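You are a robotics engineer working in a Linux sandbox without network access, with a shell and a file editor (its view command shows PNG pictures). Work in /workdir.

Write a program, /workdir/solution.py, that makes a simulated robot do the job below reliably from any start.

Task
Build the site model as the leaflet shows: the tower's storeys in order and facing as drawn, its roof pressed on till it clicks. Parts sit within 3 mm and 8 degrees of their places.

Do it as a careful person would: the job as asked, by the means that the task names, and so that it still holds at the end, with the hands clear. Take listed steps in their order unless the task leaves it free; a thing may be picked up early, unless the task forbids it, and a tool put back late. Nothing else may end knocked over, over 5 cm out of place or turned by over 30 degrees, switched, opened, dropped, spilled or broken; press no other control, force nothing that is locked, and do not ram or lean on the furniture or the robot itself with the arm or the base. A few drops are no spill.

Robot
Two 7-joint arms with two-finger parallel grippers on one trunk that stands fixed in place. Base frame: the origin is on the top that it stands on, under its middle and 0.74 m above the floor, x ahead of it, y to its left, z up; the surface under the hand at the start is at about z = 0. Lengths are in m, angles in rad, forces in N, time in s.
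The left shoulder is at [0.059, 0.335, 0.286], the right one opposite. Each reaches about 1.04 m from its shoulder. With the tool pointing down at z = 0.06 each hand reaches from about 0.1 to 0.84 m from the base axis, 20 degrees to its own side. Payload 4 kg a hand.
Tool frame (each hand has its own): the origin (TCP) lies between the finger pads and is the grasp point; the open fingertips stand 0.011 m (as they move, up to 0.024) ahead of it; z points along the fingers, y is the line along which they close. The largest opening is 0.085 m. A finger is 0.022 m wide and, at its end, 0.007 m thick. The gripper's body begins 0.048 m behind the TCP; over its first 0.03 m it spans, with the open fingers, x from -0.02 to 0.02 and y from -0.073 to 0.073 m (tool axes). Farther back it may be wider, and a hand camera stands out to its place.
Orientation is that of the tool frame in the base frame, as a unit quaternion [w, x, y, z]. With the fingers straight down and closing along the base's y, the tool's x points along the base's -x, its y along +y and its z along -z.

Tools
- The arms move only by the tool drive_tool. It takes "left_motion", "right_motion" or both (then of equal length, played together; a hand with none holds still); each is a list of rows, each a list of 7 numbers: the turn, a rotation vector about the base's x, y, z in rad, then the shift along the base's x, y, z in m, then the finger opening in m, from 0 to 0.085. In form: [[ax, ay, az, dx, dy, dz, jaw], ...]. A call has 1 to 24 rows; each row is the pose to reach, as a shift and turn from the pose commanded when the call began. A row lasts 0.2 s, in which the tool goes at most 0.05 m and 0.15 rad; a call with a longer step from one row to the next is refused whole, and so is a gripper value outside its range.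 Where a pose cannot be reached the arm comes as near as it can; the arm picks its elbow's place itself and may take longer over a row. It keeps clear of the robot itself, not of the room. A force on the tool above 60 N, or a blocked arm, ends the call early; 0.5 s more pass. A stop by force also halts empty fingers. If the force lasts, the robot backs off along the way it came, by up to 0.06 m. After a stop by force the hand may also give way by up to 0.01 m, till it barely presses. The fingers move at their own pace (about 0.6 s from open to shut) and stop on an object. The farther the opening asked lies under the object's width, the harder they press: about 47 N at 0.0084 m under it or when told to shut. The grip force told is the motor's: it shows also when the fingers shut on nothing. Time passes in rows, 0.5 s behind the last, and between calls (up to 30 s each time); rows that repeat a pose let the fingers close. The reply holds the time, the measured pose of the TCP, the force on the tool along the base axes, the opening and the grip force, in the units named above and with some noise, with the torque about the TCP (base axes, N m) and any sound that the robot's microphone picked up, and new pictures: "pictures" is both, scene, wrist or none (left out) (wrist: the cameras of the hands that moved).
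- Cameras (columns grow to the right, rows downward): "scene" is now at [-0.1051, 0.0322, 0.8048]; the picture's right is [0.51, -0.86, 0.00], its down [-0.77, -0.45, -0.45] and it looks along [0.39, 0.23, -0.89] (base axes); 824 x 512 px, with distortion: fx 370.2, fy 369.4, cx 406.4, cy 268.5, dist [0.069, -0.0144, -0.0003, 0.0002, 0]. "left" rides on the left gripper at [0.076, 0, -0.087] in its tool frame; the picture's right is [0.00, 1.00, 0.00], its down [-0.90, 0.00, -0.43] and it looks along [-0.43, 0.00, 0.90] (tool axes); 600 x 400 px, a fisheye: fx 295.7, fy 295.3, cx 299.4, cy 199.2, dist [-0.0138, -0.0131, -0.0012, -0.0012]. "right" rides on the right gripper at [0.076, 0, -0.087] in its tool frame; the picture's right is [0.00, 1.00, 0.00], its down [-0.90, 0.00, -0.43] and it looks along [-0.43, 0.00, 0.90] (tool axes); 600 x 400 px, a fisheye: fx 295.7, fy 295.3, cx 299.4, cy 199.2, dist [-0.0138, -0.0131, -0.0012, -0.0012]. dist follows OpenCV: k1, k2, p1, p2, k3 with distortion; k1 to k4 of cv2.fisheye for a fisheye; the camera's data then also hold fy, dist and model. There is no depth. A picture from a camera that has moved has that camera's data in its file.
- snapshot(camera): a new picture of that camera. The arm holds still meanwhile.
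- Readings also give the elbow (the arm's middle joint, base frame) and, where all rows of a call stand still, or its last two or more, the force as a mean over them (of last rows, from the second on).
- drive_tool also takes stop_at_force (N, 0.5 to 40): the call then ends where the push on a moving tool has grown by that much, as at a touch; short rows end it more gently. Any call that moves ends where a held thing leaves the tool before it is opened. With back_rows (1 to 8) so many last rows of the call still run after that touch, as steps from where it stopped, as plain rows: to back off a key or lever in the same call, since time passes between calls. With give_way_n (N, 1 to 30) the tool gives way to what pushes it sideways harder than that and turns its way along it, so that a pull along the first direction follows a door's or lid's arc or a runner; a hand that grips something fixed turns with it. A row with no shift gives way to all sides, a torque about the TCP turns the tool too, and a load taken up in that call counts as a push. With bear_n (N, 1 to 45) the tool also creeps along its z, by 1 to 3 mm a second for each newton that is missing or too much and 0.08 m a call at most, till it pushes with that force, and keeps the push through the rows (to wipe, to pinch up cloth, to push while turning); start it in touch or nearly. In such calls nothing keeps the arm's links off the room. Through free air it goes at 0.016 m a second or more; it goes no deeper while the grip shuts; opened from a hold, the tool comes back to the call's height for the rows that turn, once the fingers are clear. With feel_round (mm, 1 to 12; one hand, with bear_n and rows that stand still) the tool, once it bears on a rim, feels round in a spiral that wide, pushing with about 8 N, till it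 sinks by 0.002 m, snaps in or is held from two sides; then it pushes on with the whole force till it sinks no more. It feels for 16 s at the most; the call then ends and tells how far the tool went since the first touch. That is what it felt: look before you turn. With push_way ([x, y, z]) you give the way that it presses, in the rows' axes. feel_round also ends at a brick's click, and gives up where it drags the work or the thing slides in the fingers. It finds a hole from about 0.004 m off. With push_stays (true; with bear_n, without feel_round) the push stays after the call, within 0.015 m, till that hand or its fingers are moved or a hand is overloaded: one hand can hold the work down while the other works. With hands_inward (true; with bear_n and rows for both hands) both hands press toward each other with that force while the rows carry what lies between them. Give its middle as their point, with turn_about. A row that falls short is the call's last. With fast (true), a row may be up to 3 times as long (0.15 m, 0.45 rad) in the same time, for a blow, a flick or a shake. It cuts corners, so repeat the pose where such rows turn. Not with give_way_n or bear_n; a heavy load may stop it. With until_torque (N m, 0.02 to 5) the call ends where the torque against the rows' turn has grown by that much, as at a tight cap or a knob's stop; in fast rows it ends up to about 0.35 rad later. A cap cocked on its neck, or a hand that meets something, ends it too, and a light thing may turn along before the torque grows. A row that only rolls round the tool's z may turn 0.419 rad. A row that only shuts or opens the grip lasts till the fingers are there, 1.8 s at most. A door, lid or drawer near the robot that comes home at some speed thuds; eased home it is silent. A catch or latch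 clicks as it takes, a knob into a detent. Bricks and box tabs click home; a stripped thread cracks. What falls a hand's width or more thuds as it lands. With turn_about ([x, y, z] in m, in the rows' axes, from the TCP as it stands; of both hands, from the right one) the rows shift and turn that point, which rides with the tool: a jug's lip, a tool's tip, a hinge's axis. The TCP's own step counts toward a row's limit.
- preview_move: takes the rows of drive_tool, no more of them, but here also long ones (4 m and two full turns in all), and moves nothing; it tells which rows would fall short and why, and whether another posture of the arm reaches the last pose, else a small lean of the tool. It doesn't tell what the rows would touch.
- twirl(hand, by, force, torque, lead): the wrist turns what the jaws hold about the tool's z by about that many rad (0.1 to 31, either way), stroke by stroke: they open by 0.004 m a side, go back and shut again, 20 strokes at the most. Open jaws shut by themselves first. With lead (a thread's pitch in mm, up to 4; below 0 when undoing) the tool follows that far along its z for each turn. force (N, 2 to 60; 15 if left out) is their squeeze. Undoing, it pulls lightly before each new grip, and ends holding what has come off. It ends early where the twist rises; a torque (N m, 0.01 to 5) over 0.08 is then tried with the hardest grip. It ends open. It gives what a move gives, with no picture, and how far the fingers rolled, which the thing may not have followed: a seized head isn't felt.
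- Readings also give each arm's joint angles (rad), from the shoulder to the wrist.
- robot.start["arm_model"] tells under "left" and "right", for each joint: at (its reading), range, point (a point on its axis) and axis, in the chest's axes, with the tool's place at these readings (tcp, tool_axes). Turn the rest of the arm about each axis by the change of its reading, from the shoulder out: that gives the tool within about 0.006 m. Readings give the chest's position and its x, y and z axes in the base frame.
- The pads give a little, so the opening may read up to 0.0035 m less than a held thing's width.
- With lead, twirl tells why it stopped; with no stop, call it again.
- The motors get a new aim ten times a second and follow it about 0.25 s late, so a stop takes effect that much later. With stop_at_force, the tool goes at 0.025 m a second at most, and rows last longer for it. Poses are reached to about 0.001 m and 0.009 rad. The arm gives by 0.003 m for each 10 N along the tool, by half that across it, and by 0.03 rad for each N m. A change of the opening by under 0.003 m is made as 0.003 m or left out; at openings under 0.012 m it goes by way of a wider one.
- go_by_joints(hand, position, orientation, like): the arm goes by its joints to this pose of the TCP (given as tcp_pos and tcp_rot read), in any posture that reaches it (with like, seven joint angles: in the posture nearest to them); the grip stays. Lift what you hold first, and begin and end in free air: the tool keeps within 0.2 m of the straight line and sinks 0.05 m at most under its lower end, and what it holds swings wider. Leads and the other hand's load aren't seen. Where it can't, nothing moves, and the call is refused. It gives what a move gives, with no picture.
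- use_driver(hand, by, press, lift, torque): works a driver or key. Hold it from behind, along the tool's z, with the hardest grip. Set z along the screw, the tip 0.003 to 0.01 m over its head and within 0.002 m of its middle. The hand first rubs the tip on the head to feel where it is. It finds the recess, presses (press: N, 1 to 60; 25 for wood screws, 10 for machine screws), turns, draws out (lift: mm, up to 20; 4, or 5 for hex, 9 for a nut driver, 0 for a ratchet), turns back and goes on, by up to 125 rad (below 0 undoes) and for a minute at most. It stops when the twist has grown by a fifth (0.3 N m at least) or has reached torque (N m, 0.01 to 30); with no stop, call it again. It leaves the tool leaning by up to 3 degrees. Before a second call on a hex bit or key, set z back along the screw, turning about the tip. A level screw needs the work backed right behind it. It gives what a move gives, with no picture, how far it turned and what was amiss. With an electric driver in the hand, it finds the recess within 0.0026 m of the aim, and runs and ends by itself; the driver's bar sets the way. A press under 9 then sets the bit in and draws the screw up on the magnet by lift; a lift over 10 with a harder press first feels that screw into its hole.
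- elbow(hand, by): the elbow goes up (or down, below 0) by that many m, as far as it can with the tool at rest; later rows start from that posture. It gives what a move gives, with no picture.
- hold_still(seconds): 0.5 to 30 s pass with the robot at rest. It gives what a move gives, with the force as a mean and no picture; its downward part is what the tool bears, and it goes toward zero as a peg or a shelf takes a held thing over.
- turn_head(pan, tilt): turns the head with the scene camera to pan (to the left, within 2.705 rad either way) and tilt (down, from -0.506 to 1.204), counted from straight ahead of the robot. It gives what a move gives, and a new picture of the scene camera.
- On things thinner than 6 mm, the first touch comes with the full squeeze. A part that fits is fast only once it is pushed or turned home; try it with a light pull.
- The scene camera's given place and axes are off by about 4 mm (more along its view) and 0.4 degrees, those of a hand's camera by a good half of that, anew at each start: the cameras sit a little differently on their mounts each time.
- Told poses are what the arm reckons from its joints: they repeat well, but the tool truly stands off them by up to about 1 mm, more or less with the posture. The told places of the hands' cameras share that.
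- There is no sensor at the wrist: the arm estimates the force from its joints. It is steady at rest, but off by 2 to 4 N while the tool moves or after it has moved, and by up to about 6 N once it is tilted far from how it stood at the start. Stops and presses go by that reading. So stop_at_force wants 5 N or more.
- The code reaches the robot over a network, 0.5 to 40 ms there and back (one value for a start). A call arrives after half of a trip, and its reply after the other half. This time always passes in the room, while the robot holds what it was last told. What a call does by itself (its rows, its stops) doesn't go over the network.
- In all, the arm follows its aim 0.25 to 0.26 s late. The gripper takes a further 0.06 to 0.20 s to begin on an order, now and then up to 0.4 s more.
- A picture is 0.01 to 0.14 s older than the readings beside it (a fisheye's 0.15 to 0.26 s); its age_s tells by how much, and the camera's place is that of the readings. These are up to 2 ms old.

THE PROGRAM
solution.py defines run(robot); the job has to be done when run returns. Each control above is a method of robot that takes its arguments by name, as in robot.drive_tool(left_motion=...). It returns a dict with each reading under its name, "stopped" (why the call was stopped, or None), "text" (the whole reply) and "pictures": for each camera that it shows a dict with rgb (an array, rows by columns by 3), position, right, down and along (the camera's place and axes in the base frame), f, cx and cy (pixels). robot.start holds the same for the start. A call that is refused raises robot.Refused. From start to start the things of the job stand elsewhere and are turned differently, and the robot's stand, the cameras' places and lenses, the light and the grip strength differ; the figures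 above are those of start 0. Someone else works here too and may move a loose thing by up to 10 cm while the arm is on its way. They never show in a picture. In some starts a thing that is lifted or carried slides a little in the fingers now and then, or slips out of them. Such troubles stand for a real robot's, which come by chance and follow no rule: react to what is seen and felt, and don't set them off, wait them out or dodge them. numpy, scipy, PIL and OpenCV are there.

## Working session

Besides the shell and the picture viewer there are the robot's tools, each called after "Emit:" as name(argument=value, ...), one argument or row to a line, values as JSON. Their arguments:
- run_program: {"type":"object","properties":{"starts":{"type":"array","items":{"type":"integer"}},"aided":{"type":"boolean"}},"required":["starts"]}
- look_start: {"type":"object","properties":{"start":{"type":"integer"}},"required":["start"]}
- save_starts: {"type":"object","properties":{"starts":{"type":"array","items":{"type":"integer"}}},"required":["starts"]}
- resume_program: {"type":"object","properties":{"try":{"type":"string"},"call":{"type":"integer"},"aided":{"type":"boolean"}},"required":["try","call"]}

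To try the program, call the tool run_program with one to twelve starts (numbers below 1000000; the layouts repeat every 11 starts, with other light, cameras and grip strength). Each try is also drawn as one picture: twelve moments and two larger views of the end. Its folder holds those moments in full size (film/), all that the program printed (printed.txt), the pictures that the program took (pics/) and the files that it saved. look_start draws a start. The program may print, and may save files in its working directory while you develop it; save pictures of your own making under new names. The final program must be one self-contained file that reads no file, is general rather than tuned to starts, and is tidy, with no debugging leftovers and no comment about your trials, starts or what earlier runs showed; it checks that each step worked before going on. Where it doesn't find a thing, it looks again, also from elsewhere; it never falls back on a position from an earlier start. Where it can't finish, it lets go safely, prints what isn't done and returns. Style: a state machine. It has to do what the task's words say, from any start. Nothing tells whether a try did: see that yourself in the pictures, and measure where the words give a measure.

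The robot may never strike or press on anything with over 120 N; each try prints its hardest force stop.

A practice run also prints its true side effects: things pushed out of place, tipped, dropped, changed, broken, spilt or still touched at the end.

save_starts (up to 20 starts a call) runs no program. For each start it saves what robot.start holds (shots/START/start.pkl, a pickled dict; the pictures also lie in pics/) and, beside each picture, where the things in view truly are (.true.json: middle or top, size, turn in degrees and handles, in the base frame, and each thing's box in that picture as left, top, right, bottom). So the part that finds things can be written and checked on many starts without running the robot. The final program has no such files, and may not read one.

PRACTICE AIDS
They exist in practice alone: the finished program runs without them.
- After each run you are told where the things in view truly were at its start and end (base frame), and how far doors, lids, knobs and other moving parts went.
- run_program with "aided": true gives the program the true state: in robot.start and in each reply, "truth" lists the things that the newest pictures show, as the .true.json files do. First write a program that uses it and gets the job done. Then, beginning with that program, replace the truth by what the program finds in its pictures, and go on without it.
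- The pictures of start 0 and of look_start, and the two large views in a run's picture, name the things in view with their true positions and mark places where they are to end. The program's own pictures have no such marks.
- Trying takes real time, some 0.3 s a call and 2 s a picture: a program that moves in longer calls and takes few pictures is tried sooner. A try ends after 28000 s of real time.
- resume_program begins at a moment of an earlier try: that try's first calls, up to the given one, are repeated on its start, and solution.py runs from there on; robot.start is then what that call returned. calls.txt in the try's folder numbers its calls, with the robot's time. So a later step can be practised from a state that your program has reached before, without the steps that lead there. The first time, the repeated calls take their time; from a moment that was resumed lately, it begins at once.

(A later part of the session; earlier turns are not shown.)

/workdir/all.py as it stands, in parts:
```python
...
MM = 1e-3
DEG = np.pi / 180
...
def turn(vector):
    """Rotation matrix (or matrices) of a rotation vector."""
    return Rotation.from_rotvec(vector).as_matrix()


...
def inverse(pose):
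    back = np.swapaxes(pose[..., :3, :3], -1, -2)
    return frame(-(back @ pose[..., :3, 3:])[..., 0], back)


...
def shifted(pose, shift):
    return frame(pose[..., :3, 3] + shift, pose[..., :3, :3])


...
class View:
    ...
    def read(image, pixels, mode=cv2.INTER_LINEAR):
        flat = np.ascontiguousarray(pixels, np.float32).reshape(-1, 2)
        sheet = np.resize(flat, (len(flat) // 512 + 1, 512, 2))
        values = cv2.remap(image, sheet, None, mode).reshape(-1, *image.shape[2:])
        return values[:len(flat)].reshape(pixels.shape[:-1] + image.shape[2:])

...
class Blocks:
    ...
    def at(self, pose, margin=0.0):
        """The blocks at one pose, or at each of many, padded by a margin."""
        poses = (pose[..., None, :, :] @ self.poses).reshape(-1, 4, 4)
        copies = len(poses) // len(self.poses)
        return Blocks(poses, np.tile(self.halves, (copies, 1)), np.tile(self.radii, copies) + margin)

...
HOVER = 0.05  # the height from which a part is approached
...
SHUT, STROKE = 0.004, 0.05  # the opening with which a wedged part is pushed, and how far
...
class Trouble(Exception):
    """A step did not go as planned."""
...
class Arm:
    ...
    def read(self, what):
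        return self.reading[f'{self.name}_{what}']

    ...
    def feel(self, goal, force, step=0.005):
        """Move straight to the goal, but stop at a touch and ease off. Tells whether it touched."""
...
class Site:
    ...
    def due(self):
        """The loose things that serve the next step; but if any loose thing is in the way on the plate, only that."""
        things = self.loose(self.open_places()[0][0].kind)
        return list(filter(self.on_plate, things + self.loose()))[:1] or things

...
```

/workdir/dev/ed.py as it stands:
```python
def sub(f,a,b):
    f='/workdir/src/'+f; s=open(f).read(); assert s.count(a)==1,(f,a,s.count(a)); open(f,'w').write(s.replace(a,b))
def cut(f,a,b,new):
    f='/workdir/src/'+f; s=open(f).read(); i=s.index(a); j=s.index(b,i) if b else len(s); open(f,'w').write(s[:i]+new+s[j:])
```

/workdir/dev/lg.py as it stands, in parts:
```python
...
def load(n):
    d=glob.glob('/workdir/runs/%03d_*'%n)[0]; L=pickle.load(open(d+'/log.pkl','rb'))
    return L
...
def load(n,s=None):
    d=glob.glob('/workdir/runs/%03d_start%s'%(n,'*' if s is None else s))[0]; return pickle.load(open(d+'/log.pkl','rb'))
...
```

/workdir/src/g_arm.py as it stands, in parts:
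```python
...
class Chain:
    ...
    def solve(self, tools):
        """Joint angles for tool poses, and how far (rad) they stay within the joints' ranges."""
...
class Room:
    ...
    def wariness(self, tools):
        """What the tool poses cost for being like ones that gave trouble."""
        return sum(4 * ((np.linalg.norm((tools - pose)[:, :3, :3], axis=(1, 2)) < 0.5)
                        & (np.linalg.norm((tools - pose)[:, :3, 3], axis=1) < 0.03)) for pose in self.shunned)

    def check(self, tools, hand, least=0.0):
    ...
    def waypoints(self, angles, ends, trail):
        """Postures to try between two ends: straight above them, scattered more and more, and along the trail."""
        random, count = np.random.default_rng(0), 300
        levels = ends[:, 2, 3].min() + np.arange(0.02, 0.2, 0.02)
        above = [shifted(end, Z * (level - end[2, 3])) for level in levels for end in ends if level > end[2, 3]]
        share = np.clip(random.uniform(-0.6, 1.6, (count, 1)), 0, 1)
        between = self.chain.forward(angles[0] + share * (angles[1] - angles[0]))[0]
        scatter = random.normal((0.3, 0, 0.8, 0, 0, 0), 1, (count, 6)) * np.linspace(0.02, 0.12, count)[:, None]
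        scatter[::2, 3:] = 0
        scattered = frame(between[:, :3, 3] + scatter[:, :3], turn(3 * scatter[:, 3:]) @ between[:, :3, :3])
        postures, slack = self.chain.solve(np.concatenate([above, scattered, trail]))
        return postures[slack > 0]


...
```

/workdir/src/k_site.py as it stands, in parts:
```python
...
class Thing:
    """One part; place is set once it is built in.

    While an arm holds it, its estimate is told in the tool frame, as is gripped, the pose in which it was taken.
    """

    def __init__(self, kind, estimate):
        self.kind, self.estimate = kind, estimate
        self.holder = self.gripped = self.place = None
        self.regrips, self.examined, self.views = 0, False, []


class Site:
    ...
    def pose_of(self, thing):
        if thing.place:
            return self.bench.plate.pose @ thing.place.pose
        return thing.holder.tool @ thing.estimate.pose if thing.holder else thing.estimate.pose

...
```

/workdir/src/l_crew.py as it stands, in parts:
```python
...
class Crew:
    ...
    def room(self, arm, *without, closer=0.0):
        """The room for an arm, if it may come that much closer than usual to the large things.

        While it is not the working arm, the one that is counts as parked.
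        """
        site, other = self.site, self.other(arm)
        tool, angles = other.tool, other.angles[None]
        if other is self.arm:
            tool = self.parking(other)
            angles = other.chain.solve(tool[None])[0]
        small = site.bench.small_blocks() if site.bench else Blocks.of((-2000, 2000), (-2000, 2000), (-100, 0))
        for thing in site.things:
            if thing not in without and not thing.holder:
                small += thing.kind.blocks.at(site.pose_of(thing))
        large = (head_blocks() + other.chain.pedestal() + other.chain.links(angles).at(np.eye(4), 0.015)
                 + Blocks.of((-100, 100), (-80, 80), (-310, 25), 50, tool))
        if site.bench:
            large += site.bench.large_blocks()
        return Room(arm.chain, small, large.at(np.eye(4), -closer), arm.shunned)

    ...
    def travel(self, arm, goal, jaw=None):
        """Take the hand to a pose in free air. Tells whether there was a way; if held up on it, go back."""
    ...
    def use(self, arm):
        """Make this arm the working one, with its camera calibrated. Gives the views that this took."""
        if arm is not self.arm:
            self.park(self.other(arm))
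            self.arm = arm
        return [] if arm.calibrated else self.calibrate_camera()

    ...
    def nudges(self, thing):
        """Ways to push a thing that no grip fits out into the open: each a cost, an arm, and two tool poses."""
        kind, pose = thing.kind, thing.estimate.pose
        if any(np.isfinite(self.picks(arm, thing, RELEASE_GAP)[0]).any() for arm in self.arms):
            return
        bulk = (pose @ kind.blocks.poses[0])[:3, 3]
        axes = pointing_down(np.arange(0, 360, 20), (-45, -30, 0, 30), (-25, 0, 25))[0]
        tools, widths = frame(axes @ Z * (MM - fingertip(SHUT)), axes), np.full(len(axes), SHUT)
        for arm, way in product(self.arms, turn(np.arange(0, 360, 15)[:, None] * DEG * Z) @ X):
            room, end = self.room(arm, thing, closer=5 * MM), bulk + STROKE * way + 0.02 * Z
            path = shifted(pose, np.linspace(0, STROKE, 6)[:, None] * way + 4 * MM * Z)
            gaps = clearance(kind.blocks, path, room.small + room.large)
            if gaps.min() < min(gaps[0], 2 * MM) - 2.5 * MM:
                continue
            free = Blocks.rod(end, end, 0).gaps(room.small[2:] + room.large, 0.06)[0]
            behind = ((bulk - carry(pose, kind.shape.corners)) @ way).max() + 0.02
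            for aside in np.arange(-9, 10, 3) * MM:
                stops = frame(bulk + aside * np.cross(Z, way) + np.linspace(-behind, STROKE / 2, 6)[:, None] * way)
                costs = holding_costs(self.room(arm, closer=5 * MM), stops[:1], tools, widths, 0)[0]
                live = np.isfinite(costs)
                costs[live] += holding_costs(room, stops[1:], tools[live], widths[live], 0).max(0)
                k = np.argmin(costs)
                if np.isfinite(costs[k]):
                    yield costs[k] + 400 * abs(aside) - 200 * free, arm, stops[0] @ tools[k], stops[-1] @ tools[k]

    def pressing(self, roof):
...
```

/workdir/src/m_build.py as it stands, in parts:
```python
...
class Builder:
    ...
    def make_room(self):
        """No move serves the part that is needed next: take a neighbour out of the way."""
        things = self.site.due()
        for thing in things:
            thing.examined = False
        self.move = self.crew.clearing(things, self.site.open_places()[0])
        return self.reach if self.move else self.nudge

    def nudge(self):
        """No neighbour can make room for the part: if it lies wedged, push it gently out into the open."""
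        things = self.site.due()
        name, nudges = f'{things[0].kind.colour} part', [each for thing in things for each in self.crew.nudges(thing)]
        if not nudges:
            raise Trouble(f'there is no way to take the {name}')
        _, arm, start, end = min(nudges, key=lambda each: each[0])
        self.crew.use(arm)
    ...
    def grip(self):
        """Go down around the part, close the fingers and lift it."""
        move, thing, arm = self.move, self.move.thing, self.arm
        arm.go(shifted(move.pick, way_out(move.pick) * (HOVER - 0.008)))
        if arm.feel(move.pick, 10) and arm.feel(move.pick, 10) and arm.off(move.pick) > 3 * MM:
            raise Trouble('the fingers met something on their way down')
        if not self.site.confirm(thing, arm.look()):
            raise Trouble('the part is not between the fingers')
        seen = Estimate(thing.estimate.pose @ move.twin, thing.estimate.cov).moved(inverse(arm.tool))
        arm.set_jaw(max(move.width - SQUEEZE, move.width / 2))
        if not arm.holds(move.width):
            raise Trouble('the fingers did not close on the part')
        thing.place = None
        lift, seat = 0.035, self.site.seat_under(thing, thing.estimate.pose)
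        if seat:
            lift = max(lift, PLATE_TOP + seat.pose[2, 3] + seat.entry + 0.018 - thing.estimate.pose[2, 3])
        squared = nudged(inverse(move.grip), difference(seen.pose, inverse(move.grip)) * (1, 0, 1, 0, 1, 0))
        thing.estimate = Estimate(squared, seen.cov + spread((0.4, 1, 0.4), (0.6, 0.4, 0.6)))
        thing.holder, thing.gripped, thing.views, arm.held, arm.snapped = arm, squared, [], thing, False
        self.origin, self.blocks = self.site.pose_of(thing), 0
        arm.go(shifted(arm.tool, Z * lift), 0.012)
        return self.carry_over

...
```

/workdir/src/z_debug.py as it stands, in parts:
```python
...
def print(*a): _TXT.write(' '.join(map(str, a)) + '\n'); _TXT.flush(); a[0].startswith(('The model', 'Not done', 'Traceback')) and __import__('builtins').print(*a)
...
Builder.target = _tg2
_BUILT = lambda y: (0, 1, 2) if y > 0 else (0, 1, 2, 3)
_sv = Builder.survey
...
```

```bash
cd /workdir; cat dev/lg.py; cat src/e_hand.py | sed -n 1,117p
```

```text
exec(open('/workdir/dev/dv.py').read())
K=make_kinds(); PS=plate_shape()
def load(n):
    d=glob.glob('/workdir/runs/%03d_*'%n)[0]; L=pickle.load(open(d+'/log.pkl','rb'))
    return L
def view(e):
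    p=dict(e['pic']); p['rgb']=cv2.imdecode(p['jpg'],1)
    return View(p,e['mount'],(hand_shape(min(e['opening'],WIDEST)),e['tool']))
def cur(e):
    t=[t for t in e['things'] if t[4]]
    return t[0] if t else None
def lst(L):
    print(' '.join('%d:%s/%s'%(i,e['state'],cur(e)[0][:4] if cur(e) else '') for i,e in enumerate(L)))
def full(e,label='',draw=True,gain=1.0):
    v=view(e); im=np.clip(v.rgb*255*gain,0,255).astype(np.uint8).copy()
    t=cur(e)
    if t and draw:
        for p in v.project(Outline(v,K[t[0]].shape,t[1]).points): cv2.circle(im,(int(p[0]),int(p[1])),0,(255,0,255),-1)
    cv2.putText(im,label+' '+e['state'],(3,13),0,0.5,(255,255,0),1); return im
def zoom(e,size=400,pad=30,draw=True,label=''):
    v=view(e); t=cur(e); P=Outline(v,K[t[0]].shape,t[1]).points
    if len(P)<3: P=carry(t[1],K[t[0]].shape.corners)
    if draw: return overlay(v,P,size,pad=pad,text=label+' '+e['state'])
    u=v.project(P); lo=u.min(0)-pad; hi=u.max(0)+pad; c=(lo+hi)/2; z=size/(hi-lo).max()
    im=cv2.warpAffine(v.rgb,np.array([[z,0,size/2-z*c[0]],[0,z,size/2-z*c[1]]]),(size,size),flags=cv2.INTER_CUBIC)
    im=np.clip(im*255*min(2.2,0.95/max(0.2,np.percentile(im,98))),0,255).astype(np.uint8); cv2.putText(im,label+' '+e['state'],(3,13),0,0.45,(255,255,0),1); return im
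def crop(v,P,size=400,pad=10,pts=None,text=''):
    u=v.project(P); lo=u.min(0)-pad; hi=u.max(0)+pad; c=(lo+hi)/2; z=size/(hi-lo).max()
    M=np.array([[z,0,size/2-z*c[0]],[0,z,size/2-z*c[1]]])
    im=cv2.warpAffine(v.rgb,M,(size,size),flags=cv2.INTER_CUBIC)
    im=np.clip(255*np.clip(im*min(3,0.95/max(0.2,np.percentile(im,98))),0,1)**0.7,0,255).astype(np.uint8)
    if pts is not None and len(pts):
        for p in v.project(pts)@M[:,:2].T+M[:,2]: cv2.circle(im,(int(p[0]*16),int(p[1]*16)),12,(0,255,255),-1,cv2.LINE_AA,4)
    cv2.putText(im,text,(3,13),0,0.45,(255,255,0),1); return im
def plate_in(v,e):
    return fit([v],PS,Estimate(e['plate'],spread((2,2,.8),(.2,.2,1))))
def load(n,s=None):
    d=glob.glob('/workdir/runs/%03d_start%s'%(n,'*' if s is None else s))[0]; return pickle.load(open(d+'/log.pkl','rb'))
def crew_at(e,s):
    st=pickle.load(open(f'/workdir/shots/{s%11}/start.pkl','rb'))
    class R: start=st
    C=Crew(R); S=C.site; S.kinds=K
    S.bench=Bench(Estimate(e['plate'],spread(.5,.1))); S.bench.board=e['board']; S.bench.feet=e['feet']
    places=[p for st_ in S.steps for p in st_]
    for n,p,pl,h,c,cov in e['things']:
        t=Thing(K[n],Estimate(p,cov)); t.name=n; t.cur=c
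        if pl: t.place=min((q for q in places if q.kind==n),key=lambda q:np.linalg.norm((e['plate']@q.pose-p)[:3,3]))
        S.things.append(t)
    def put(a,T):
        a.reading=dict(a.reading); a.reading[a.name+'_tcp_pos']=T[:3,3]; a.reading[a.name+'_tcp_rot']=np.roll(Rotation.from_matrix(T[:3,:3]).as_quat(),1); a.reading[a.name+'_joint angles']=a.chain.solve(T[None])[0][0]
    for a in C.arms:
        a.calibrated=True
        if a.name==e['arm']: put(a,e['tool']); C.arm=a
        else: put(a,C.parking(a))
    return C


# ------------------------------------------------------------------ room for the hand

class Blocks:
    """Rounded boxes: poses, half sizes of their cores, and the radii by which the cores are padded."""

    def __init__(self, poses, halves, radii):
        self.poses, self.halves, self.radii = poses, halves, radii

    @classmethod
    def of(cls, xs, ys, zs, radius=0.0, pose=np.eye(4)):
        """One block from its outer measures in mm."""
        low, high = np.sort([xs, ys, zs], axis=1).T * MM
        halves = np.maximum((high - low) / 2 - radius * MM, 0)
        return cls((pose @ frame((low + high) / 2))[None], halves[None], np.array([radius * MM]))

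    @classmethod
    def rod(cls, start, end, radius):
        """Capsules between points, in m."""
        start, end = np.atleast_2d(start, end)
        way = unit(end - start + 1e-9)
        side = unit(np.cross(way, (0.36, 0.48, 0.8)))
        poses = frame((start + end) / 2, np.stack([side, np.cross(way, side), way], -1))
        return cls(poses, np.linalg.norm(end - start, axis=1)[:, None] / 2 * Z, np.ones(len(start)) * radius)

    def __add__(self, other):
        return Blocks(np.concatenate([self.poses, other.poses]), np.concatenate([self.halves, other.halves]),
                      np.concatenate([self.radii, other.radii]))

    def __getitem__(self, rows):
        return Blocks(self.poses[rows], self.halves[rows], self.radii[rows])

    def at(self, pose, margin=0.0):
        """The blocks at one pose, or at each of many, padded by a margin."""
        poses = (pose[..., None, :, :] @ self.poses).reshape(-1, 4, 4)
        copies = len(poses) // len(self.poses)
        return Blocks(poses, np.tile(self.halves, (copies, 1)), np.tile(self.radii, copies) + margin)

    def gaps(self, other, far=0.03):
        """For each block a lower bound of its distance to the other blocks, far at the most."""
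        gaps = np.full(len(self.poses), far, float)
        size = np.linalg.norm(self.halves, axis=1) + self.radii
        for pose, half, radius in zip(other.poses, other.halves, other.radii):
            middle = (self.poses[:, :3, 3] - pose[:3, 3]) @ pose[:3, :3]
            outward = middle - np.clip(middle, -half, half)
            near = np.flatnonzero(np.linalg.norm(outward, axis=1) - size - radius < gaps)
            if len(near) == 0:
                continue
            own = np.swapaxes(self.poses[near, :3, :3], 1, 2) @ pose[:3, :3]
            middle, halves = middle[near], self.halves[near]
            reach = np.clip(-np.einsum('nij,nj->ni', own, middle), -halves, halves)
            nearest = middle + np.einsum('ni,nij->nj', reach, own)
            ways = unit(1e-9 + np.concatenate([
                own, np.broadcast_to(np.eye(3), own.shape), np.cross(own[:, :, None], np.eye(3)).reshape(-1, 9, 3),
                outward[near, None], (nearest - np.clip(nearest, -half, half))[:, None]], axis=1))
            apart = (np.abs(np.einsum('nkj,nj->nk', ways, middle)) - np.abs(ways) @ half
                     - np.einsum('nki,ni->nk', np.abs(ways @ np.swapaxes(own, 1, 2)), halves))
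            gaps[near] = np.minimum(gaps[near], apart.max(1) - self.radii[near] - radius)
        return gaps

    def shape(self):
        """The blocks as a body that hides other things from a camera."""
        corners = box((-1, 1), (-1, 1), (-1, 1))
        return Shape([('dark', carry(pose, corners * (half + radius)) / MM)
                      for pose, half, radius in zip(self.poses, self.halves, self.radii)], pitch=30)


def clearance(blocks, poses, obstacles, far=0.03):
    """The room between the blocks and the obstacles at each of the poses."""
    gaps = [blocks.at(batch).gaps(obstacles, far) for batch in batches(poses, 600)]
    return np.concatenate(gaps).reshape(len(poses), len(blocks.poses)).min(1)


def lowest(blocks, poses):
    """The height of the blocks' lowest point at each of the poses."""
    placed = blocks.at(poses)
    bottoms = placed.poses[:, 2, 3] - (np.abs(placed.poses[:, 2, :3]) * placed.halves).sum(1) - placed.radii
    return bottoms.reshape(len(poses), -1).min(1)


WIDEST = 0.085
CAMERA = np.array([0.076, 0, -0.087])


def fingertip(opening):
    """How far the fingertips stand ahead of the TCP; they advance as the fingers close."""
    return np.sqrt(57.5 ** 2 - (opening / MM / 2 - 5.7) ** 2) * MM - 0.033


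def hand_blocks(opening):
    """The hand in its tool frame: first the four blocks of the fingertips, then linkage, body and camera."""
    inner, tip = opening / MM / 2, fingertip(opening) / MM

    def link(start, end, width, thickness):
        way = np.subtract(end, start)
        pose = frame(np.r_[0, start] * MM, turn(-X * np.arctan2(*way)))
        return Blocks.of((-width / 2, width / 2), (-thickness / 2, thickness / 2), (-5, np.hypot(*way) + 5), 3, pose)

    swing = np.arctan2(37, 44) - np.arctan2(inner - 5.7, tip + 33) - 0.12
    crank = (30.6 + 31.7 * np.cos(swing), -83.5 + 31.7 * np.sin(swing))
    tips = Blocks.of((-11, 11), (inner, inner + 8), (tip - 38, tip)) + Blocks.of(
        (-11, 11), (inner + 4, inner + 14), (tip - 40, tip - 5), 2)
    links = (link((13, -77.5), (inner + 7.5, tip - 44.5), 39, 12) + link(crank, (inner + 25.5, tip - 51), 30, 14)
             + link((inner + 8, tip - 42), (inner + 25, tip - 50), 28, 14) + link((30.6, -83.5), crank, 30, 16))
    mirror = frame(axes=turn(Z * np.pi))
    return (tips + tips.at(mirror) + links + links.at(mirror)
            + Blocks.of((-20, 20), (-19, 19), (-80, -50), 2) + Blocks.of((-32, 32), (-22, 22), (-100, -59), 2)
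            + Blocks.of((-33, 33), (-40, 40), (-112, -70), 12)
            + Blocks.of((-40, 40), (-42, 42), (-170, -80), 38) + Blocks.of((-57, -25), (-17, 17), (-121, -83), 2)
            + Blocks.of((61, 100), (-15, 15), (-117, -78), 4) + Blocks.of((30, 75), (-12, 12), (-125, -100), 2)
            + Blocks.of((20, 83), (-47, 47), (-173, -129), 10) + Blocks.rod(-0.17 * Z, -0.31 * Z, 0.048))


def hand_shape(opening):
    """What of the hand its own camera sees."""
    return hand_blocks(opening)[:14].at(np.eye(4), MM * np.r_[0, 1, 0, np.ones(11)]).shape()
```

```bash
cd /workdir; for s in 433 434 439; do echo == $s; grep -n -v -E "^\s+(#|feel|~|elbow)" runs/057_start$s/debug.txt | grep -n -A14 -E "FORCED SLIP of green|FORCED SLIP of [a-z]+ at" | tail -40 | cut -c1-170; done | head -130
```

```text
== 433
30-40:[122.7] reach (cpu 0.5) m0.85 c0.85 q [-0.5  0.6 -0.5  2.1  0.6  1.   1.2]
31-42:[130.3] grip (cpu 0.2) opening 48.3 force 24
32-44:[137.2] carry_over (cpu 0.1)  q [ 1.3  0.8  0.1  1.5  0.3  1.  -2.2]
33-46:[146.5] set_down (cpu 0.1) 
34-47:[152.2] choose (cpu 0.9) >>> purple right cost 5.7 w50 tilt 29 direct at [317.  91.  35.] up 0.05
35-50:[152.2] reach (cpu 0.6) m0.87 c0.91 q [ 0.2  1.  -0.5  1.6 -0.7  1.   2.4]
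36-52:[166.0] grip (cpu 0.2) opening 49.1 force 25
37-55:[173.3] carry_over (cpu 0.2)  q [ 0.7  0.6  0.5  2.2 -0.2  0.9  0.4]
--
46:73:FORCED SLIP of pink at [ 240. -203.  108.]
47-74:carry_over: forced
48-75:unwind right [ 1.96  0.2   1.34  2.31  0.01  0.92 -2.18]
49-76:unwound [ 0.3  -0.03  0.29  1.43  0.01  1.74 -0.01]
50-77:[231.6] recover (cpu 0.4) lacking []
51-81:[251.5] inspect (cpu 0.7) 
52-82:[254.3] choose (cpu 0.5) >>> pink left cost 4.1 w18 tilt 0 direct at [ 261. -207.   39.] up 1.00
53-84:[254.3] reach (cpu 1.7) m0.86 c0.95 q [ 1.3  0.8  0.1  1.3 -0.1  1.   0.5]
54-86:[278.9] grip (cpu 0.2) opening 18.1 force 41
55-87:[286.3] carry_over (cpu 0.1)  q [ 1.3  0.8  0.1  1.4 -0.1  1.   0.4]
56-94:[302.8] choose (cpu 6.8) >>> green left cost 0.9 w24 tilt 22 direct at [ 153. -240.   25.] up 1.00
57-95:[302.8] reach (cpu 2.0) m0.77 c0.52 q [ 1.3  1.1  0.2  0.8 -0.4  1.6 -0.6]
58-97:[312.8] grip (cpu 0.2) opening 23.5 force 32
59-98:[320.9] carry_over (cpu 0.1)  q [ 1.1  1.1  0.3  0.8 -0.6  1.5 -0.8]
60-101:[333.5] choose (cpu 4.0) >>> green left cost 0.9 w24 tilt 29 direct at [ 251. -472.   33.] up 1.00
--
69:116:FORCED SLIP of green at [ 231. -102.  124.]
70-117:carry_over: forced
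71-118:[395.5] recover (cpu 0.3) lacking ['tree']
72-124:[403.5] inspect (cpu 1.8) 
73-125:[405.6] choose (cpu 0.0) 
74-126:[405.6] search (cpu 1.0) lacking []
75-127:[413.8] choose (cpu 3.9) 
76-128:[413.8] examine (cpu 0.3) green [ 50. 271.  12.] up -0.02 m0.87
77-129:[425.9] choose (cpu 7.8) 
78-130:[425.9] make_room (cpu 1.6) >>> teal left cost 33.4 w42 tilt 0 STAGE [0.26 0.03 0.01] at [251.  -7.  20.] up 1.00
79-131:[425.9] reach (cpu 0.7) m0.82 c0.88 q [ 1.1  0.5  0.   2.  -0.   0.6  0.3]
80-133:[438.4] grip (cpu 0.2) opening 42.1 force 36
81-134:[445.4] carry_over (cpu 0.1)  q [ 0.8  0.6 -0.3  2.1  0.3  0.5  1.3]
82-136:[450.1] set_down (cpu 0.1) 
83-137:[456.0] choose (cpu 3.4) 
== 434
23:32:FORCED SLIP of purple at [241. 216.  74.]
24-33:carry_over: forced
25-34:[107.5] recover (cpu 3.6) lacking []
26-36:[115.4] inspect (cpu 0.4) 
27-37:[120.7] choose (cpu 0.8) >>> purple right cost 3.4 w50 tilt 15 direct at [132. 244.  20.] up 1.00
28-39:[120.7] reach (cpu 2.7) m0.86 c0.90 q [ 1.4  0.8  0.2  1.4 -0.5  1.  -1.3]
29-41:[150.7] grip (cpu 0.2) opening 49.6 force 31
30-42:[157.3] carry_over (cpu 0.9)  q [ 1.4  0.8  0.4  1.5 -0.7  0.8 -1.7]
31-45:[169.0] choose (cpu 0.4) >>> pink right cost 2.8 w18 tilt 0 direct at [431.  84.  17.] up 1.00
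32-47:[169.0] reach (cpu 0.4) m0.96 c0.95 q [ 1.   0.8  0.3  1.4 -0.3  1.  -1.5]
33-49:[173.3] grip (cpu 0.2) opening 18.0 force 39
34:50:FORCED SLIP of pink at [248. 292.  93.]
35-51:carry_over: forced
36-52:[186.5] recover (cpu 0.3) lacking []
37-56:[191.1] inspect (cpu 0.7) 
38-57:[194.1] choose (cpu 0.4) >>> pink right cost 4.2 w18 tilt -22 direct at [270. 282.  39.] up 1.00
39-58:[194.1] reach (cpu 0.5) m0.98 c0.89 q [ 1.4  0.8  0.1  1.5  0.1  0.5 -0.2]
40-60:[197.2] grip (cpu 0.1) opening 18.0 force 40
41-61:[204.3] carry_over (cpu 0.1)  q [ 1.1  0.8 -0.2  1.4  0.1  0.5  0.3]
42-64:[214.1] choose (cpu 5.8) >>> green right cost 1.2 w24 tilt 15 direct at [233.  34.  33.] up 1.00
43-65:[214.1] reach (cpu 0.3) m0.88 c0.82 q [ 1.1  0.7 -0.1  1.7  0.1  1.1  0. ]
44-67:[222.8] grip (cpu 0.1) opening 24.0 force 31
45-68:[229.0] carry_over (cpu 0.1)  q [ 1.3  1.2  0.3  0.6 -0.5  1.3 -2.1]
46-72:[246.7] choose (cpu 7.8) 
47-73:[246.7] examine (cpu 2.2) green [ 43. 262.  12.] up -0.04 m0.71 green [139. 170.  11.] up -0.00 m0.79
48-74:[274.8] choose (cpu 7.2) >>> green right cost 10.6 w24 tilt 89 STAGE [0.35 0.08 0.02] at [139. 170.  11.] up -0.00
== 439
36:62:FORCED SLIP of green at [ 213. -330.  159.]
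37-63:carry_over: forced
38-64:[224.6] recover (cpu 0.7) lacking []
39-69:[235.0] inspect (cpu 1.3) 
40-70:[239.1] choose (cpu 5.4) 
41-71:[239.1] examine (cpu 1.7) green [ 221. -345.   39.] up 0.07 m0.75
42-72:[253.9] choose (cpu 10.6) 
43-73:[253.9] make_room (cpu 0.2) 
44-74:nudge: there is no way to take the green part
45-75:[253.9] recover (cpu 0.8) lacking []
46-76:[274.2] choose (cpu 5.1) 
47-77:[274.2] examine (cpu 2.1) green [ 221. -345.   38.] up 0.05 m0.73
48-78:[288.3] choose (cpu 9.8) 
49-79:[288.3] make_room (cpu 0.2) 
50-80:nudge: there is no way to take the green part
```

```bash
cd /workdir; cat > /tmp/e1.py <<'EOF'
exec(open('dev/ed.py').read())
# after a nudge the thing is looked for anew, and the same push is not repeated
sub('m_build.py', """        things = self.site.due()
        name, nudges = f'{things[0].kind.colour} part', [each for thing in things for each in self.crew.nudges(thing)]
        if not nudges:
            raise Trouble(f'there is no way to take the {name}')
        _, arm, start, end = min(nudges, key=lambda each: each[0])
        self.crew.use(arm)
        self.aim = start
        self.travel(shifted(start, Z * HOVER), SHUT)
        if arm.feel(start, 8) and arm.feel(start, 8) or arm.feel(end, 6) and arm.feel(end, 6):
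            raise Trouble(f'the {name} cannot be pushed that way')
        return self.recover
""", """        things = self.site.due()
        name, nudges = f'{things[0].kind.colour} part', [each for thing in things for each in self.crew.nudges(thing)]
        if not nudges:
            raise Trouble(f'there is no way to take the {name}')
        _, thing, arm, start, end = min(nudges, key=lambda each: each[0])
        self.crew.use(arm)
        arm.shunned.append(start)
        self.travel(shifted(start, Z * HOVER), SHUT)
        self.site.things.remove(thing)
        if arm.feel(start, 8) and arm.feel(start, 8) or arm.feel(end, 6) and arm.feel(end, 6):
            raise Trouble(f'the {name} cannot be pushed that way')
        return self.recover
""")
sub('l_crew.py', '''        """Ways to push a thing that no grip fits out into the open: each a cost, an arm, and two tool poses."""
''', '''        """Ways to push a thing that no grip fits out into the open, rather away from the table's near edge.

        Each is a cost, the thing, an arm, and the tool poses at the stroke's two ends.
        """
''')
sub('l_crew.py', """                    yield costs[k] + 400 * abs(aside) - 200 * free, arm, stops[0] @ tools[k], stops[-1] @ tools[k]
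""", """                    yield costs[k] + 400 * abs(aside) - 200 * free - 4 * way[0], thing, arm, *(stops[[0, -1]] @ tools[k])
""")
# ways into a pocket
sub('g_arm.py', '''"""Postures to try between two ends: straight above them, scattered more and more, and along the trail."""''',
 '''"""Postures to try between two ends: above them, scattered more and more, beside them, and along the trail."""''')
sub('g_arm.py', """        postures, slack = self.chain.solve(np.concatenate([above, scattered, trail]))
""", """        beside = [shifted(end, way) for end in ends for far in (0.03, 0.07, 0.12)
                  for way in turn(np.arange(0, 360, 30)[:, None] * DEG * Z) @ (far, 0, far / 4)]
        postures, slack = self.chain.solve(np.concatenate([above, scattered, beside, trail]))
""")
sub('g_arm.py', '''        """What the tool poses cost for being like ones that gave trouble."""
        return sum(4 * ((np.linalg.norm((tools - pose)[:, :3, :3], axis=(1, 2)) < 0.5)
                        & (np.linalg.norm((tools - pose)[:, :3, 3], axis=1) < 0.03)) for pose in self.shunned)
''', '''        """What the tool poses cost for being like ones that gave trouble; after four troubles they are ruled out."""
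        troubles = sum((np.linalg.norm((tools - pose)[:, :3, :3], axis=(1, 2)) < 0.5)
                       & (np.linalg.norm((tools - pose)[:, :3, 3], axis=1) < 0.03) for pose in self.shunned)
        return np.where(troubles < 4, 4 * troubles, np.inf)
''')
EOF
python3 /tmp/e1.py; sh dev/mk.sh; python3 dev/lint.py; sed -n 70,100p runs/057_start434/debug.txt | cut -c1-170; grep -n "" runs/057_start434/calls.txt | sed -n 1,5p; grep -n shunned src/*.py
```

```text
2503 solution.py
never read: ['_']
no docstring: ['bridge_shape', 'plate_shape', 'storey', 'passable']
l_crew.py 241 121 yield costs[k] + 400 * abs(aside) - 200 * free - 4 * way[0],
    feel 8: True [-0.06 -1.41  1.12  0.1  -0.14 -0.29] F [-1.0, 0.9, 0.2]
    #39 in place green: True off [-0.02  0.03 -0.34  1.3  -0.57  0.  ] m0.87 s26
[246.7] choose (cpu 7.8) 
[246.7] examine (cpu 2.2) green [ 43. 262.  12.] up -0.04 m0.71 green [139. 170.  11.] up -0.00 m0.79
[274.8] choose (cpu 7.2) >>> green right cost 10.6 w24 tilt 89 STAGE [0.35 0.08 0.02] at [139. 170.  11.] up -0.00
    elbow [ 1.   0.9 -0.4] -> [ 1.1  0.9 -0.3] tool [ 0.2  0.1  0.3 -0.1 -0.1  0. ] F [-0.6, 1.2, -0.3] 
[274.8] reach (cpu 2.0) m0.80 c0.55 q [ 1.5  0.7  0.1  1.6 -0.1  0.8 -0.5]
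    #45 confirm True [-0.53 -0.07  0.15 -0.29 -0.    0.11] m0.54 c0.32
[288.0] grip (cpu 0.2) opening 23.6 force 34
[296.1] carry_over (cpu 0.2)  q [ 1.2  0.7  0.4  1.7 -0.3  0.8 -1. ]
    feel 6: True [ 0.07 -0.55  0.2   0.21  0.1   0.07] F [-0.7, 0.7, 1.0]
[300.9] set_down (cpu 0.5) 
[307.2] choose (cpu 5.1) >>> green right cost 3.8 w24 tilt 37 direct at [329.  90.  20.] up 0.00
    elbow [1.2 0.7 0.4] -> [1.1 0.7 0.2] tool [0.1 0.2 0.  0.  0.  0. ] F [-1.1, 1.2, -0.1] 
    elbow [1.7 0.7 0.6] -> [1.4 0.7 0.1] tool [0.  1.  0.1 0.1 0.  0.1] F [0.3, 0.6, -1.0] 
[307.2] reach (cpu 0.6) m0.89 c0.84 q [ 1.6  0.9  0.2  1.7  0.9  1.  -2.5]
    #49 confirm True [-0.42  0.71  0.9   1.04  0.47  0.46] m0.94 c0.86
[319.9] grip (cpu 0.1) opening 23.2 force 30
    elbow [ 0.5  0.5 -0.8] -> [ 0.9  0.4 -0.2] tool [ 0.  -0.3  0.2  0.   0.   0. ] F [0.2, 0.0, -2.0] 
[326.4] carry_over (cpu 0.4)  q [ 1.2  0.9  0.   1.5 -1.   0.5 -1.6]
    feel 6: True [ 0.52  0.17 -0.01  0.17  0.1   0.04] F [-0.1, 0.9, -1.1]
    #52 in place green: True off [ 0.1   0.03 -0.1  -0.18  0.2   0.01] m0.79 s29
[347.6] choose (cpu 4.1) >>> green right cost 16.0 w6 tilt 105 STAGE [0.35 0.08 0.02] at [ 43. 262.  12.] up -0.04
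reach: the right arm has no clear way
[347.6] recover (cpu 0.3) lacking []
[362.1] choose (cpu 3.9) >>> green right cost 19.7 w6 tilt 105 STAGE [0.35 0.08 0.02] at [ 43. 262.  12.] up -0.04
reach: the right arm has no clear way
[362.1] recover (cpu 0.2) lacking []
[372.7] choose (cpu 4.2) >>> green right cost 23.7 w6 tilt 105 STAGE [0.35 0.08 0.02] at [ 43. 262.  12.] up -0.04
reach: the right arm has no clear way
[372.7] recover (cpu 0.2) lacking []
1:1 4.4 s drive_tool
2:2 7.9 s drive_tool
3:3 8.7 s elbow
4:4 12.3 s drive_tool
5:5 15.8 s drive_tool
src/g_arm.py:72:    def __init__(self, chain, small, large, shunned):
src/g_arm.py:73:        self.chain, self.small, self.large, self.shunned = chain, small + chain.pedestal(), large, shunned
src/g_arm.py:86:                       & (np.linalg.norm((tools - pose)[:, :3, 3], axis=1) < 0.03) for pose in self.shunned)
src/j_drive.py:29:        self.held, self.shunned, self.snapped = None, [], False
src/l_crew.py:62:        return Room(arm.chain, small, large.at(np.eye(4), -closer), arm.shunned)
src/l_crew.py:85:                arm.shunned.append(goal)
src/m_build.py:45:                    self.arm.shunned.append(self.aim)
src/m_build.py:146:                arm.shunned = []
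src/m_build.py:186:        arm.shunned.append(start)
src/m_build.py:219:            self.arm.shunned.append(self.aim)
```

```bash
cd /workdir; cat > /tmp/e2.py <<'EOF'
exec(open('dev/ed.py').read())
sub('l_crew.py', """                    yield costs[k] + 400 * abs(aside) - 200 * free - 4 * way[0], thing, arm, *(stops[[0, -1]] @ tools[k])
""", """                    cost = costs[k] + 400 * abs(aside) - 200 * free - 4 * way[0]
                    yield cost, thing, arm, stops[0] @ tools[k], stops[-1] @ tools[k]
""")
EOF
python3 /tmp/e2.py; cat > /tmp/q.py <<'EOF'
exec(open('/workdir/dev/lg.py').read())
for s in (433,434,439):
    L=load(57,s); e=L[-1]; print(s, e['plate'][:3,3].round(3))
    for n,p,pl,h,c,cov in e['things']:
        if pl or n=='tree': print('  ',n,pl,((inverse(e['plate'])@p)[:3,3]*1e3).round())
EOF
python3 /tmp/q.py; awk '$2>=403 && $2<=416' runs/057_start433/calls.txt; echo; awk '$2>=343 && $2<=350' runs/057_start434/calls.txt; echo;  awk '$2>=233 && $2<=241' runs/057_start439/calls.txt
```

```text
433 [ 0.29 -0.2   0.03]
   hall True [ 46. -66.   1.]
   tree True [-57.  58.   1.]
   tree True [ -5. -40.   1.]
   dome True [-43. -85.   1.]
   bridge True [-45.  -4.  10.]
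   tree False [-260.  470.  -16.]
434 [0.29 0.3  0.03]
   hall True [ 46. -66.   1.]
   tree True [-57. 101.   1.]
   dome True [-43. -85.   1.]
   tree False [-252.  -62.  -16.]
   tree True [-57.  58.   1.]
   bridge True [-46.  -4.  10.]
439 [ 0.24 -0.35  0.03]
   hall True [ 46. -66.   1.]
   dome True [-43. -85.   1.]
   bridge True [-46.  -4.  10.]
   tree False [ -24. -274.  -20.]
   tree False [ -40. -202.  -20.]
   tree False [-22.  27.  12.]
226 403.5 s drive_tool
227 403.6 s snapshot
228 405.6 s drive_tool
229 405.7 s snapshot
230 408.8 s drive_tool
231 408.8 s snapshot
232 411.6 s drive_tool
233 411.6 s snapshot
234 413.8 s drive_tool
235 413.9 s snapshot

187 343.5 s drive_tool
188 344.4 s drive_tool
189 345.9 s drive_tool
190 347.6 s drive_tool
191 347.6 s snapshot

127 235.0 s drive_tool
128 235.1 s snapshot
129 237.1 s elbow
130 239.1 s drive_tool
131 239.1 s snapshot
```

```bash
cd /workdir; cat > /tmp/e3.py <<'EOF'
exec(open('dev/ed.py').read())
sub('k_site.py', '''    While an arm holds it, its estimate is told in the tool frame, as is gripped, the pose in which it was taken.
    """
''', '''    While an arm holds it, its estimate is told in the tool frame, as is gripped, the pose in which it was taken.
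    give is how much closer than usual the fingers may pass it, if it lies so that nothing else helps.
    """
''')
sub('k_site.py', """        self.regrips, self.examined, self.views = 0, False, []
""", """        self.regrips, self.give, self.examined, self.views = 0, 0.0, False, []
""")
sub('l_crew.py', "small += thing.kind.blocks.at(site.pose_of(thing))", "small += thing.kind.blocks.at(site.pose_of(thing), -thing.give)")
sub('m_build.py', """        if not nudges:
            raise Trouble(f'there is no way to take the {name}')
""", """        if not nudges:
            things[0].give = min(things[0].give + 2 * MM, 4 * MM)
            raise Trouble(f'there is no way to take the {name}')
""")
sub('m_build.py', "        thing.place = None\n        lift, seat", "        thing.place, thing.give = None, 0.0\n        lift, seat")
sub('z_debug.py', "_BUILT = lambda y: (0, 1, 2) if y > 0 else (0, 1, 2, 3)", "_BUILT = lambda y: (0, 1, 2, 4, 5) if y > 0 else (0, 1, 2, 3, 4) if y > -0.25 else (0, 1, 2)")
EOF
python3 /tmp/e3.py; sh dev/mk.sh; python3 dev/lint.py
```

```text
2506 solution.py
never read: ['_']
no docstring: ['bridge_shape', 'plate_shape', 'storey', 'passable']
```

Emit:
resume_program(
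  try="057_start439",
  call=131,
)

```text
start 439: the program ran to its end; ended at 1366 s after 574 calls; force stops 0; side effects: none; picture: runs/058_start439/film.png
truly, at the start (base frame, m): orange storey block middle [0.371, -0.177, 0.019], turned -149.0 degrees; white storey block middle [0.089, -0.189, 0.011], turned 123.0 degrees; teal storey block middle [0.036, -0.115, 0.011], turned -179.0 degrees; white storey block middle [0.384, -0.28, 0.019], turned -65.0 degrees; blue storey block middle [0.222, -0.036, 0.019], turned 27.0 degrees; market hall middle [0.262, -0.548, 0.027], turned 124.0 degrees; planetarium dome middle [0.235, -0.693, 0.026], turned 17.0 degrees; foot bridge middle [0.406, -0.544, 0.015], turned -9.0 degrees; model tree middle [0.107, -0.262, 0.024], turned 100.0 degrees; model tree middle [0.196, -0.552, 0.032], turned -135.0 degrees; model tree middle [0.212, -0.624, 0.032], turned 170.0 degrees; tower roof middle [0.317, -0.028, 0.025], turned -123.0 degrees; control board leaflet middle [0.572, -0.125, 0.133], turned -90.0 degrees; site plate middle [0.236, -0.35, 0.077], turned -90.0 degrees
truly, at the end (base frame, m): orange storey block middle [0.258, -0.293, 0.04], turned -90.0 degrees; white storey block middle [0.258, -0.304, 0.106], turned -90.0 degrees; teal storey block middle [0.258, -0.282, 0.084], turned 90.0 degrees; white storey block middle [0.258, -0.304, 0.062], turned -90.0 degrees; blue storey block middle [0.258, -0.282, 0.128], turned 90.0 degrees; market hall middle [0.282, -0.416, 0.048], turned 90.0 degrees; planetarium dome middle [0.193, -0.435, 0.05], turned -60.0 degrees; foot bridge middle [0.191, -0.354, 0.048], turned 90.0 degrees; model tree middle [0.231, -0.39, 0.053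], turned 120.0 degrees; model tree middle [0.18, -0.292, 0.053], turned -85.0 degrees; model tree middle [0.18, -0.249, 0.053], turned -154.0 degrees; tower roof middle [0.258, -0.293, 0.157], turned -90.0 degrees; drop off tray middle [0.458, 0.27, 0.03], turned -90.0 degrees
The model is built.
```

Emit:
resume_program(
  try="057_start434",
  call=191,
)

```text
start 434: the program ran to its end; ended at 754 s after 257 calls; force stops 0; side effects: none; picture: runs/059_start434/film.png
truly, at the start (base frame, m): orange storey block middle [0.457, 0.38, 0.018], turned 124.0 degrees; white storey block middle [0.125, 0.468, 0.011], turned -71.0 degrees; teal storey block middle [0.264, 0.583, 0.019], turned -154.0 degrees; white storey block middle [0.342, 0.473, 0.019], turned -136.0 degrees; blue storey block middle [0.434, 0.538, 0.019], turned 44.0 degrees; market hall middle [0.417, 0.181, 0.027], turned -100.0 degrees; planetarium dome middle [0.254, -0.046, 0.026], turned -96.0 degrees; foot bridge middle [0.431, 0.085, 0.017], turned 126.0 degrees; model tree middle [0.233, 0.035, 0.032], turned 153.0 degrees; model tree middle [0.125, 0.259, 0.024], turned 124.0 degrees; model tree middle [0.166, 0.201, 0.024], turned -96.0 degrees; tower roof middle [0.38, 0.637, 0.024], turned 115.0 degrees; control board leaflet middle [0.622, 0.525, 0.133], turned -90.0 degrees; site model leaflet middle [0.585, 0.081, 0.133], turned -90.0 degrees; site plate middle [0.286, 0.3, 0.077], turned -90.0 degrees; model kit board middle [0.323, 0.3, 0.009], turned -90.0 degrees
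truly, at the end (base frame, m): orange storey block middle [0.308, 0.357, 0.04], turned -90.0 degrees; white storey block middle [0.308, 0.346, 0.106], turned -90.0 degrees; teal storey block middle [0.308, 0.368, 0.084], turned 90.0 degrees; white storey block middle [0.308, 0.346, 0.062], turned -90.0 degrees; blue storey block middle [0.309, 0.368, 0.128], turned 90.0 degrees; market hall middle [0.332, 0.234, 0.048], turned -90.0 degrees; planetarium dome middle [0.243, 0.216, 0.05], turned -150.0 degrees; foot bridge middle [0.241, 0.296, 0.048], turned -90.0 degrees; model tree middle [0.23, 0.4, 0.053], turned 21.0 degrees; model tree middle [0.281, 0.26, 0.053], turned -120.0 degrees; model tree middle [0.23, 0.359, 0.053], turned 151.0 degrees; tower roof middle [0.308, 0.357, 0.157], turned -90.0 degrees
The model is built.
```

Emit:
resume_program(
  try="057_start433",
  call=235,
)

```text
start 433: the program ran to its end; ended at 963 s after 289 calls; force stops 0; side effects: none; picture: runs/060_start433/film.png
truly, at the start (base frame, m): orange storey block middle [0.422, -0.05, 0.019], turned -33.0 degrees; white storey block middle [0.04, -0.117, 0.011], turned -36.0 degrees; teal storey block middle [0.251, -0.006, 0.019], turned 107.0 degrees; white storey block middle [0.44, -0.128, 0.019], turned 2.0 degrees; blue storey block middle [0.463, 0.041, 0.017], turned 126.0 degrees; market hall middle [0.46, -0.269, 0.025], turned 139.0 degrees; planetarium dome middle [0.369, -0.495, 0.029], turned -19.0 degrees; foot bridge middle [0.452, -0.406, 0.016], turned 1.0 degrees; model tree middle [0.118, -0.444, 0.024], turned -146.0 degrees; model tree middle [0.153, -0.24, 0.024], turned -130.0 degrees; model tree middle [0.251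, -0.471, 0.032], turned 13.0 degrees; tower roof middle [0.412, 0.14, 0.022], turned 178.0 degrees; control board leaflet middle [0.622, 0.025, 0.133], turned -90.0 degrees; site model leaflet middle [0.622, -0.425, 0.133], turned -90.0 degrees; model kit board middle [0.323, -0.2, 0.009], turned -90.0 degrees; site plate middle [0.286, -0.2, 0.077], turned -90.0 degrees
truly, at the end (base frame, m): orange storey block middle [0.308, -0.144, 0.04], turned -90.0 degrees; white storey block middle [0.308, -0.154, 0.106], turned -90.0 degrees; teal storey block middle [0.308, -0.132, 0.084], turned 90.0 degrees; white storey block middle [0.308, -0.154, 0.062], turned -90.0 degrees; blue storey block middle [0.308, -0.132, 0.128], turned 90.0 degrees; market hall middle [0.332, -0.266, 0.048], turned -90.0 degrees; planetarium dome middle [0.243, -0.285, 0.05], turned -180.0 degrees; foot bridge middle [0.241, -0.204, 0.048], turned -90.0 degrees; model tree middle [0.23, -0.099, 0.053], turned -137.0 degrees; model tree middle [0.282, -0.24, 0.053], turned -100.0 degrees; model tree middle [0.23, -0.143, 0.053], turned -146.0 degrees; tower roof middle [0.308, -0.143, 0.157], turned -90.0 degrees
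The model is built.
```

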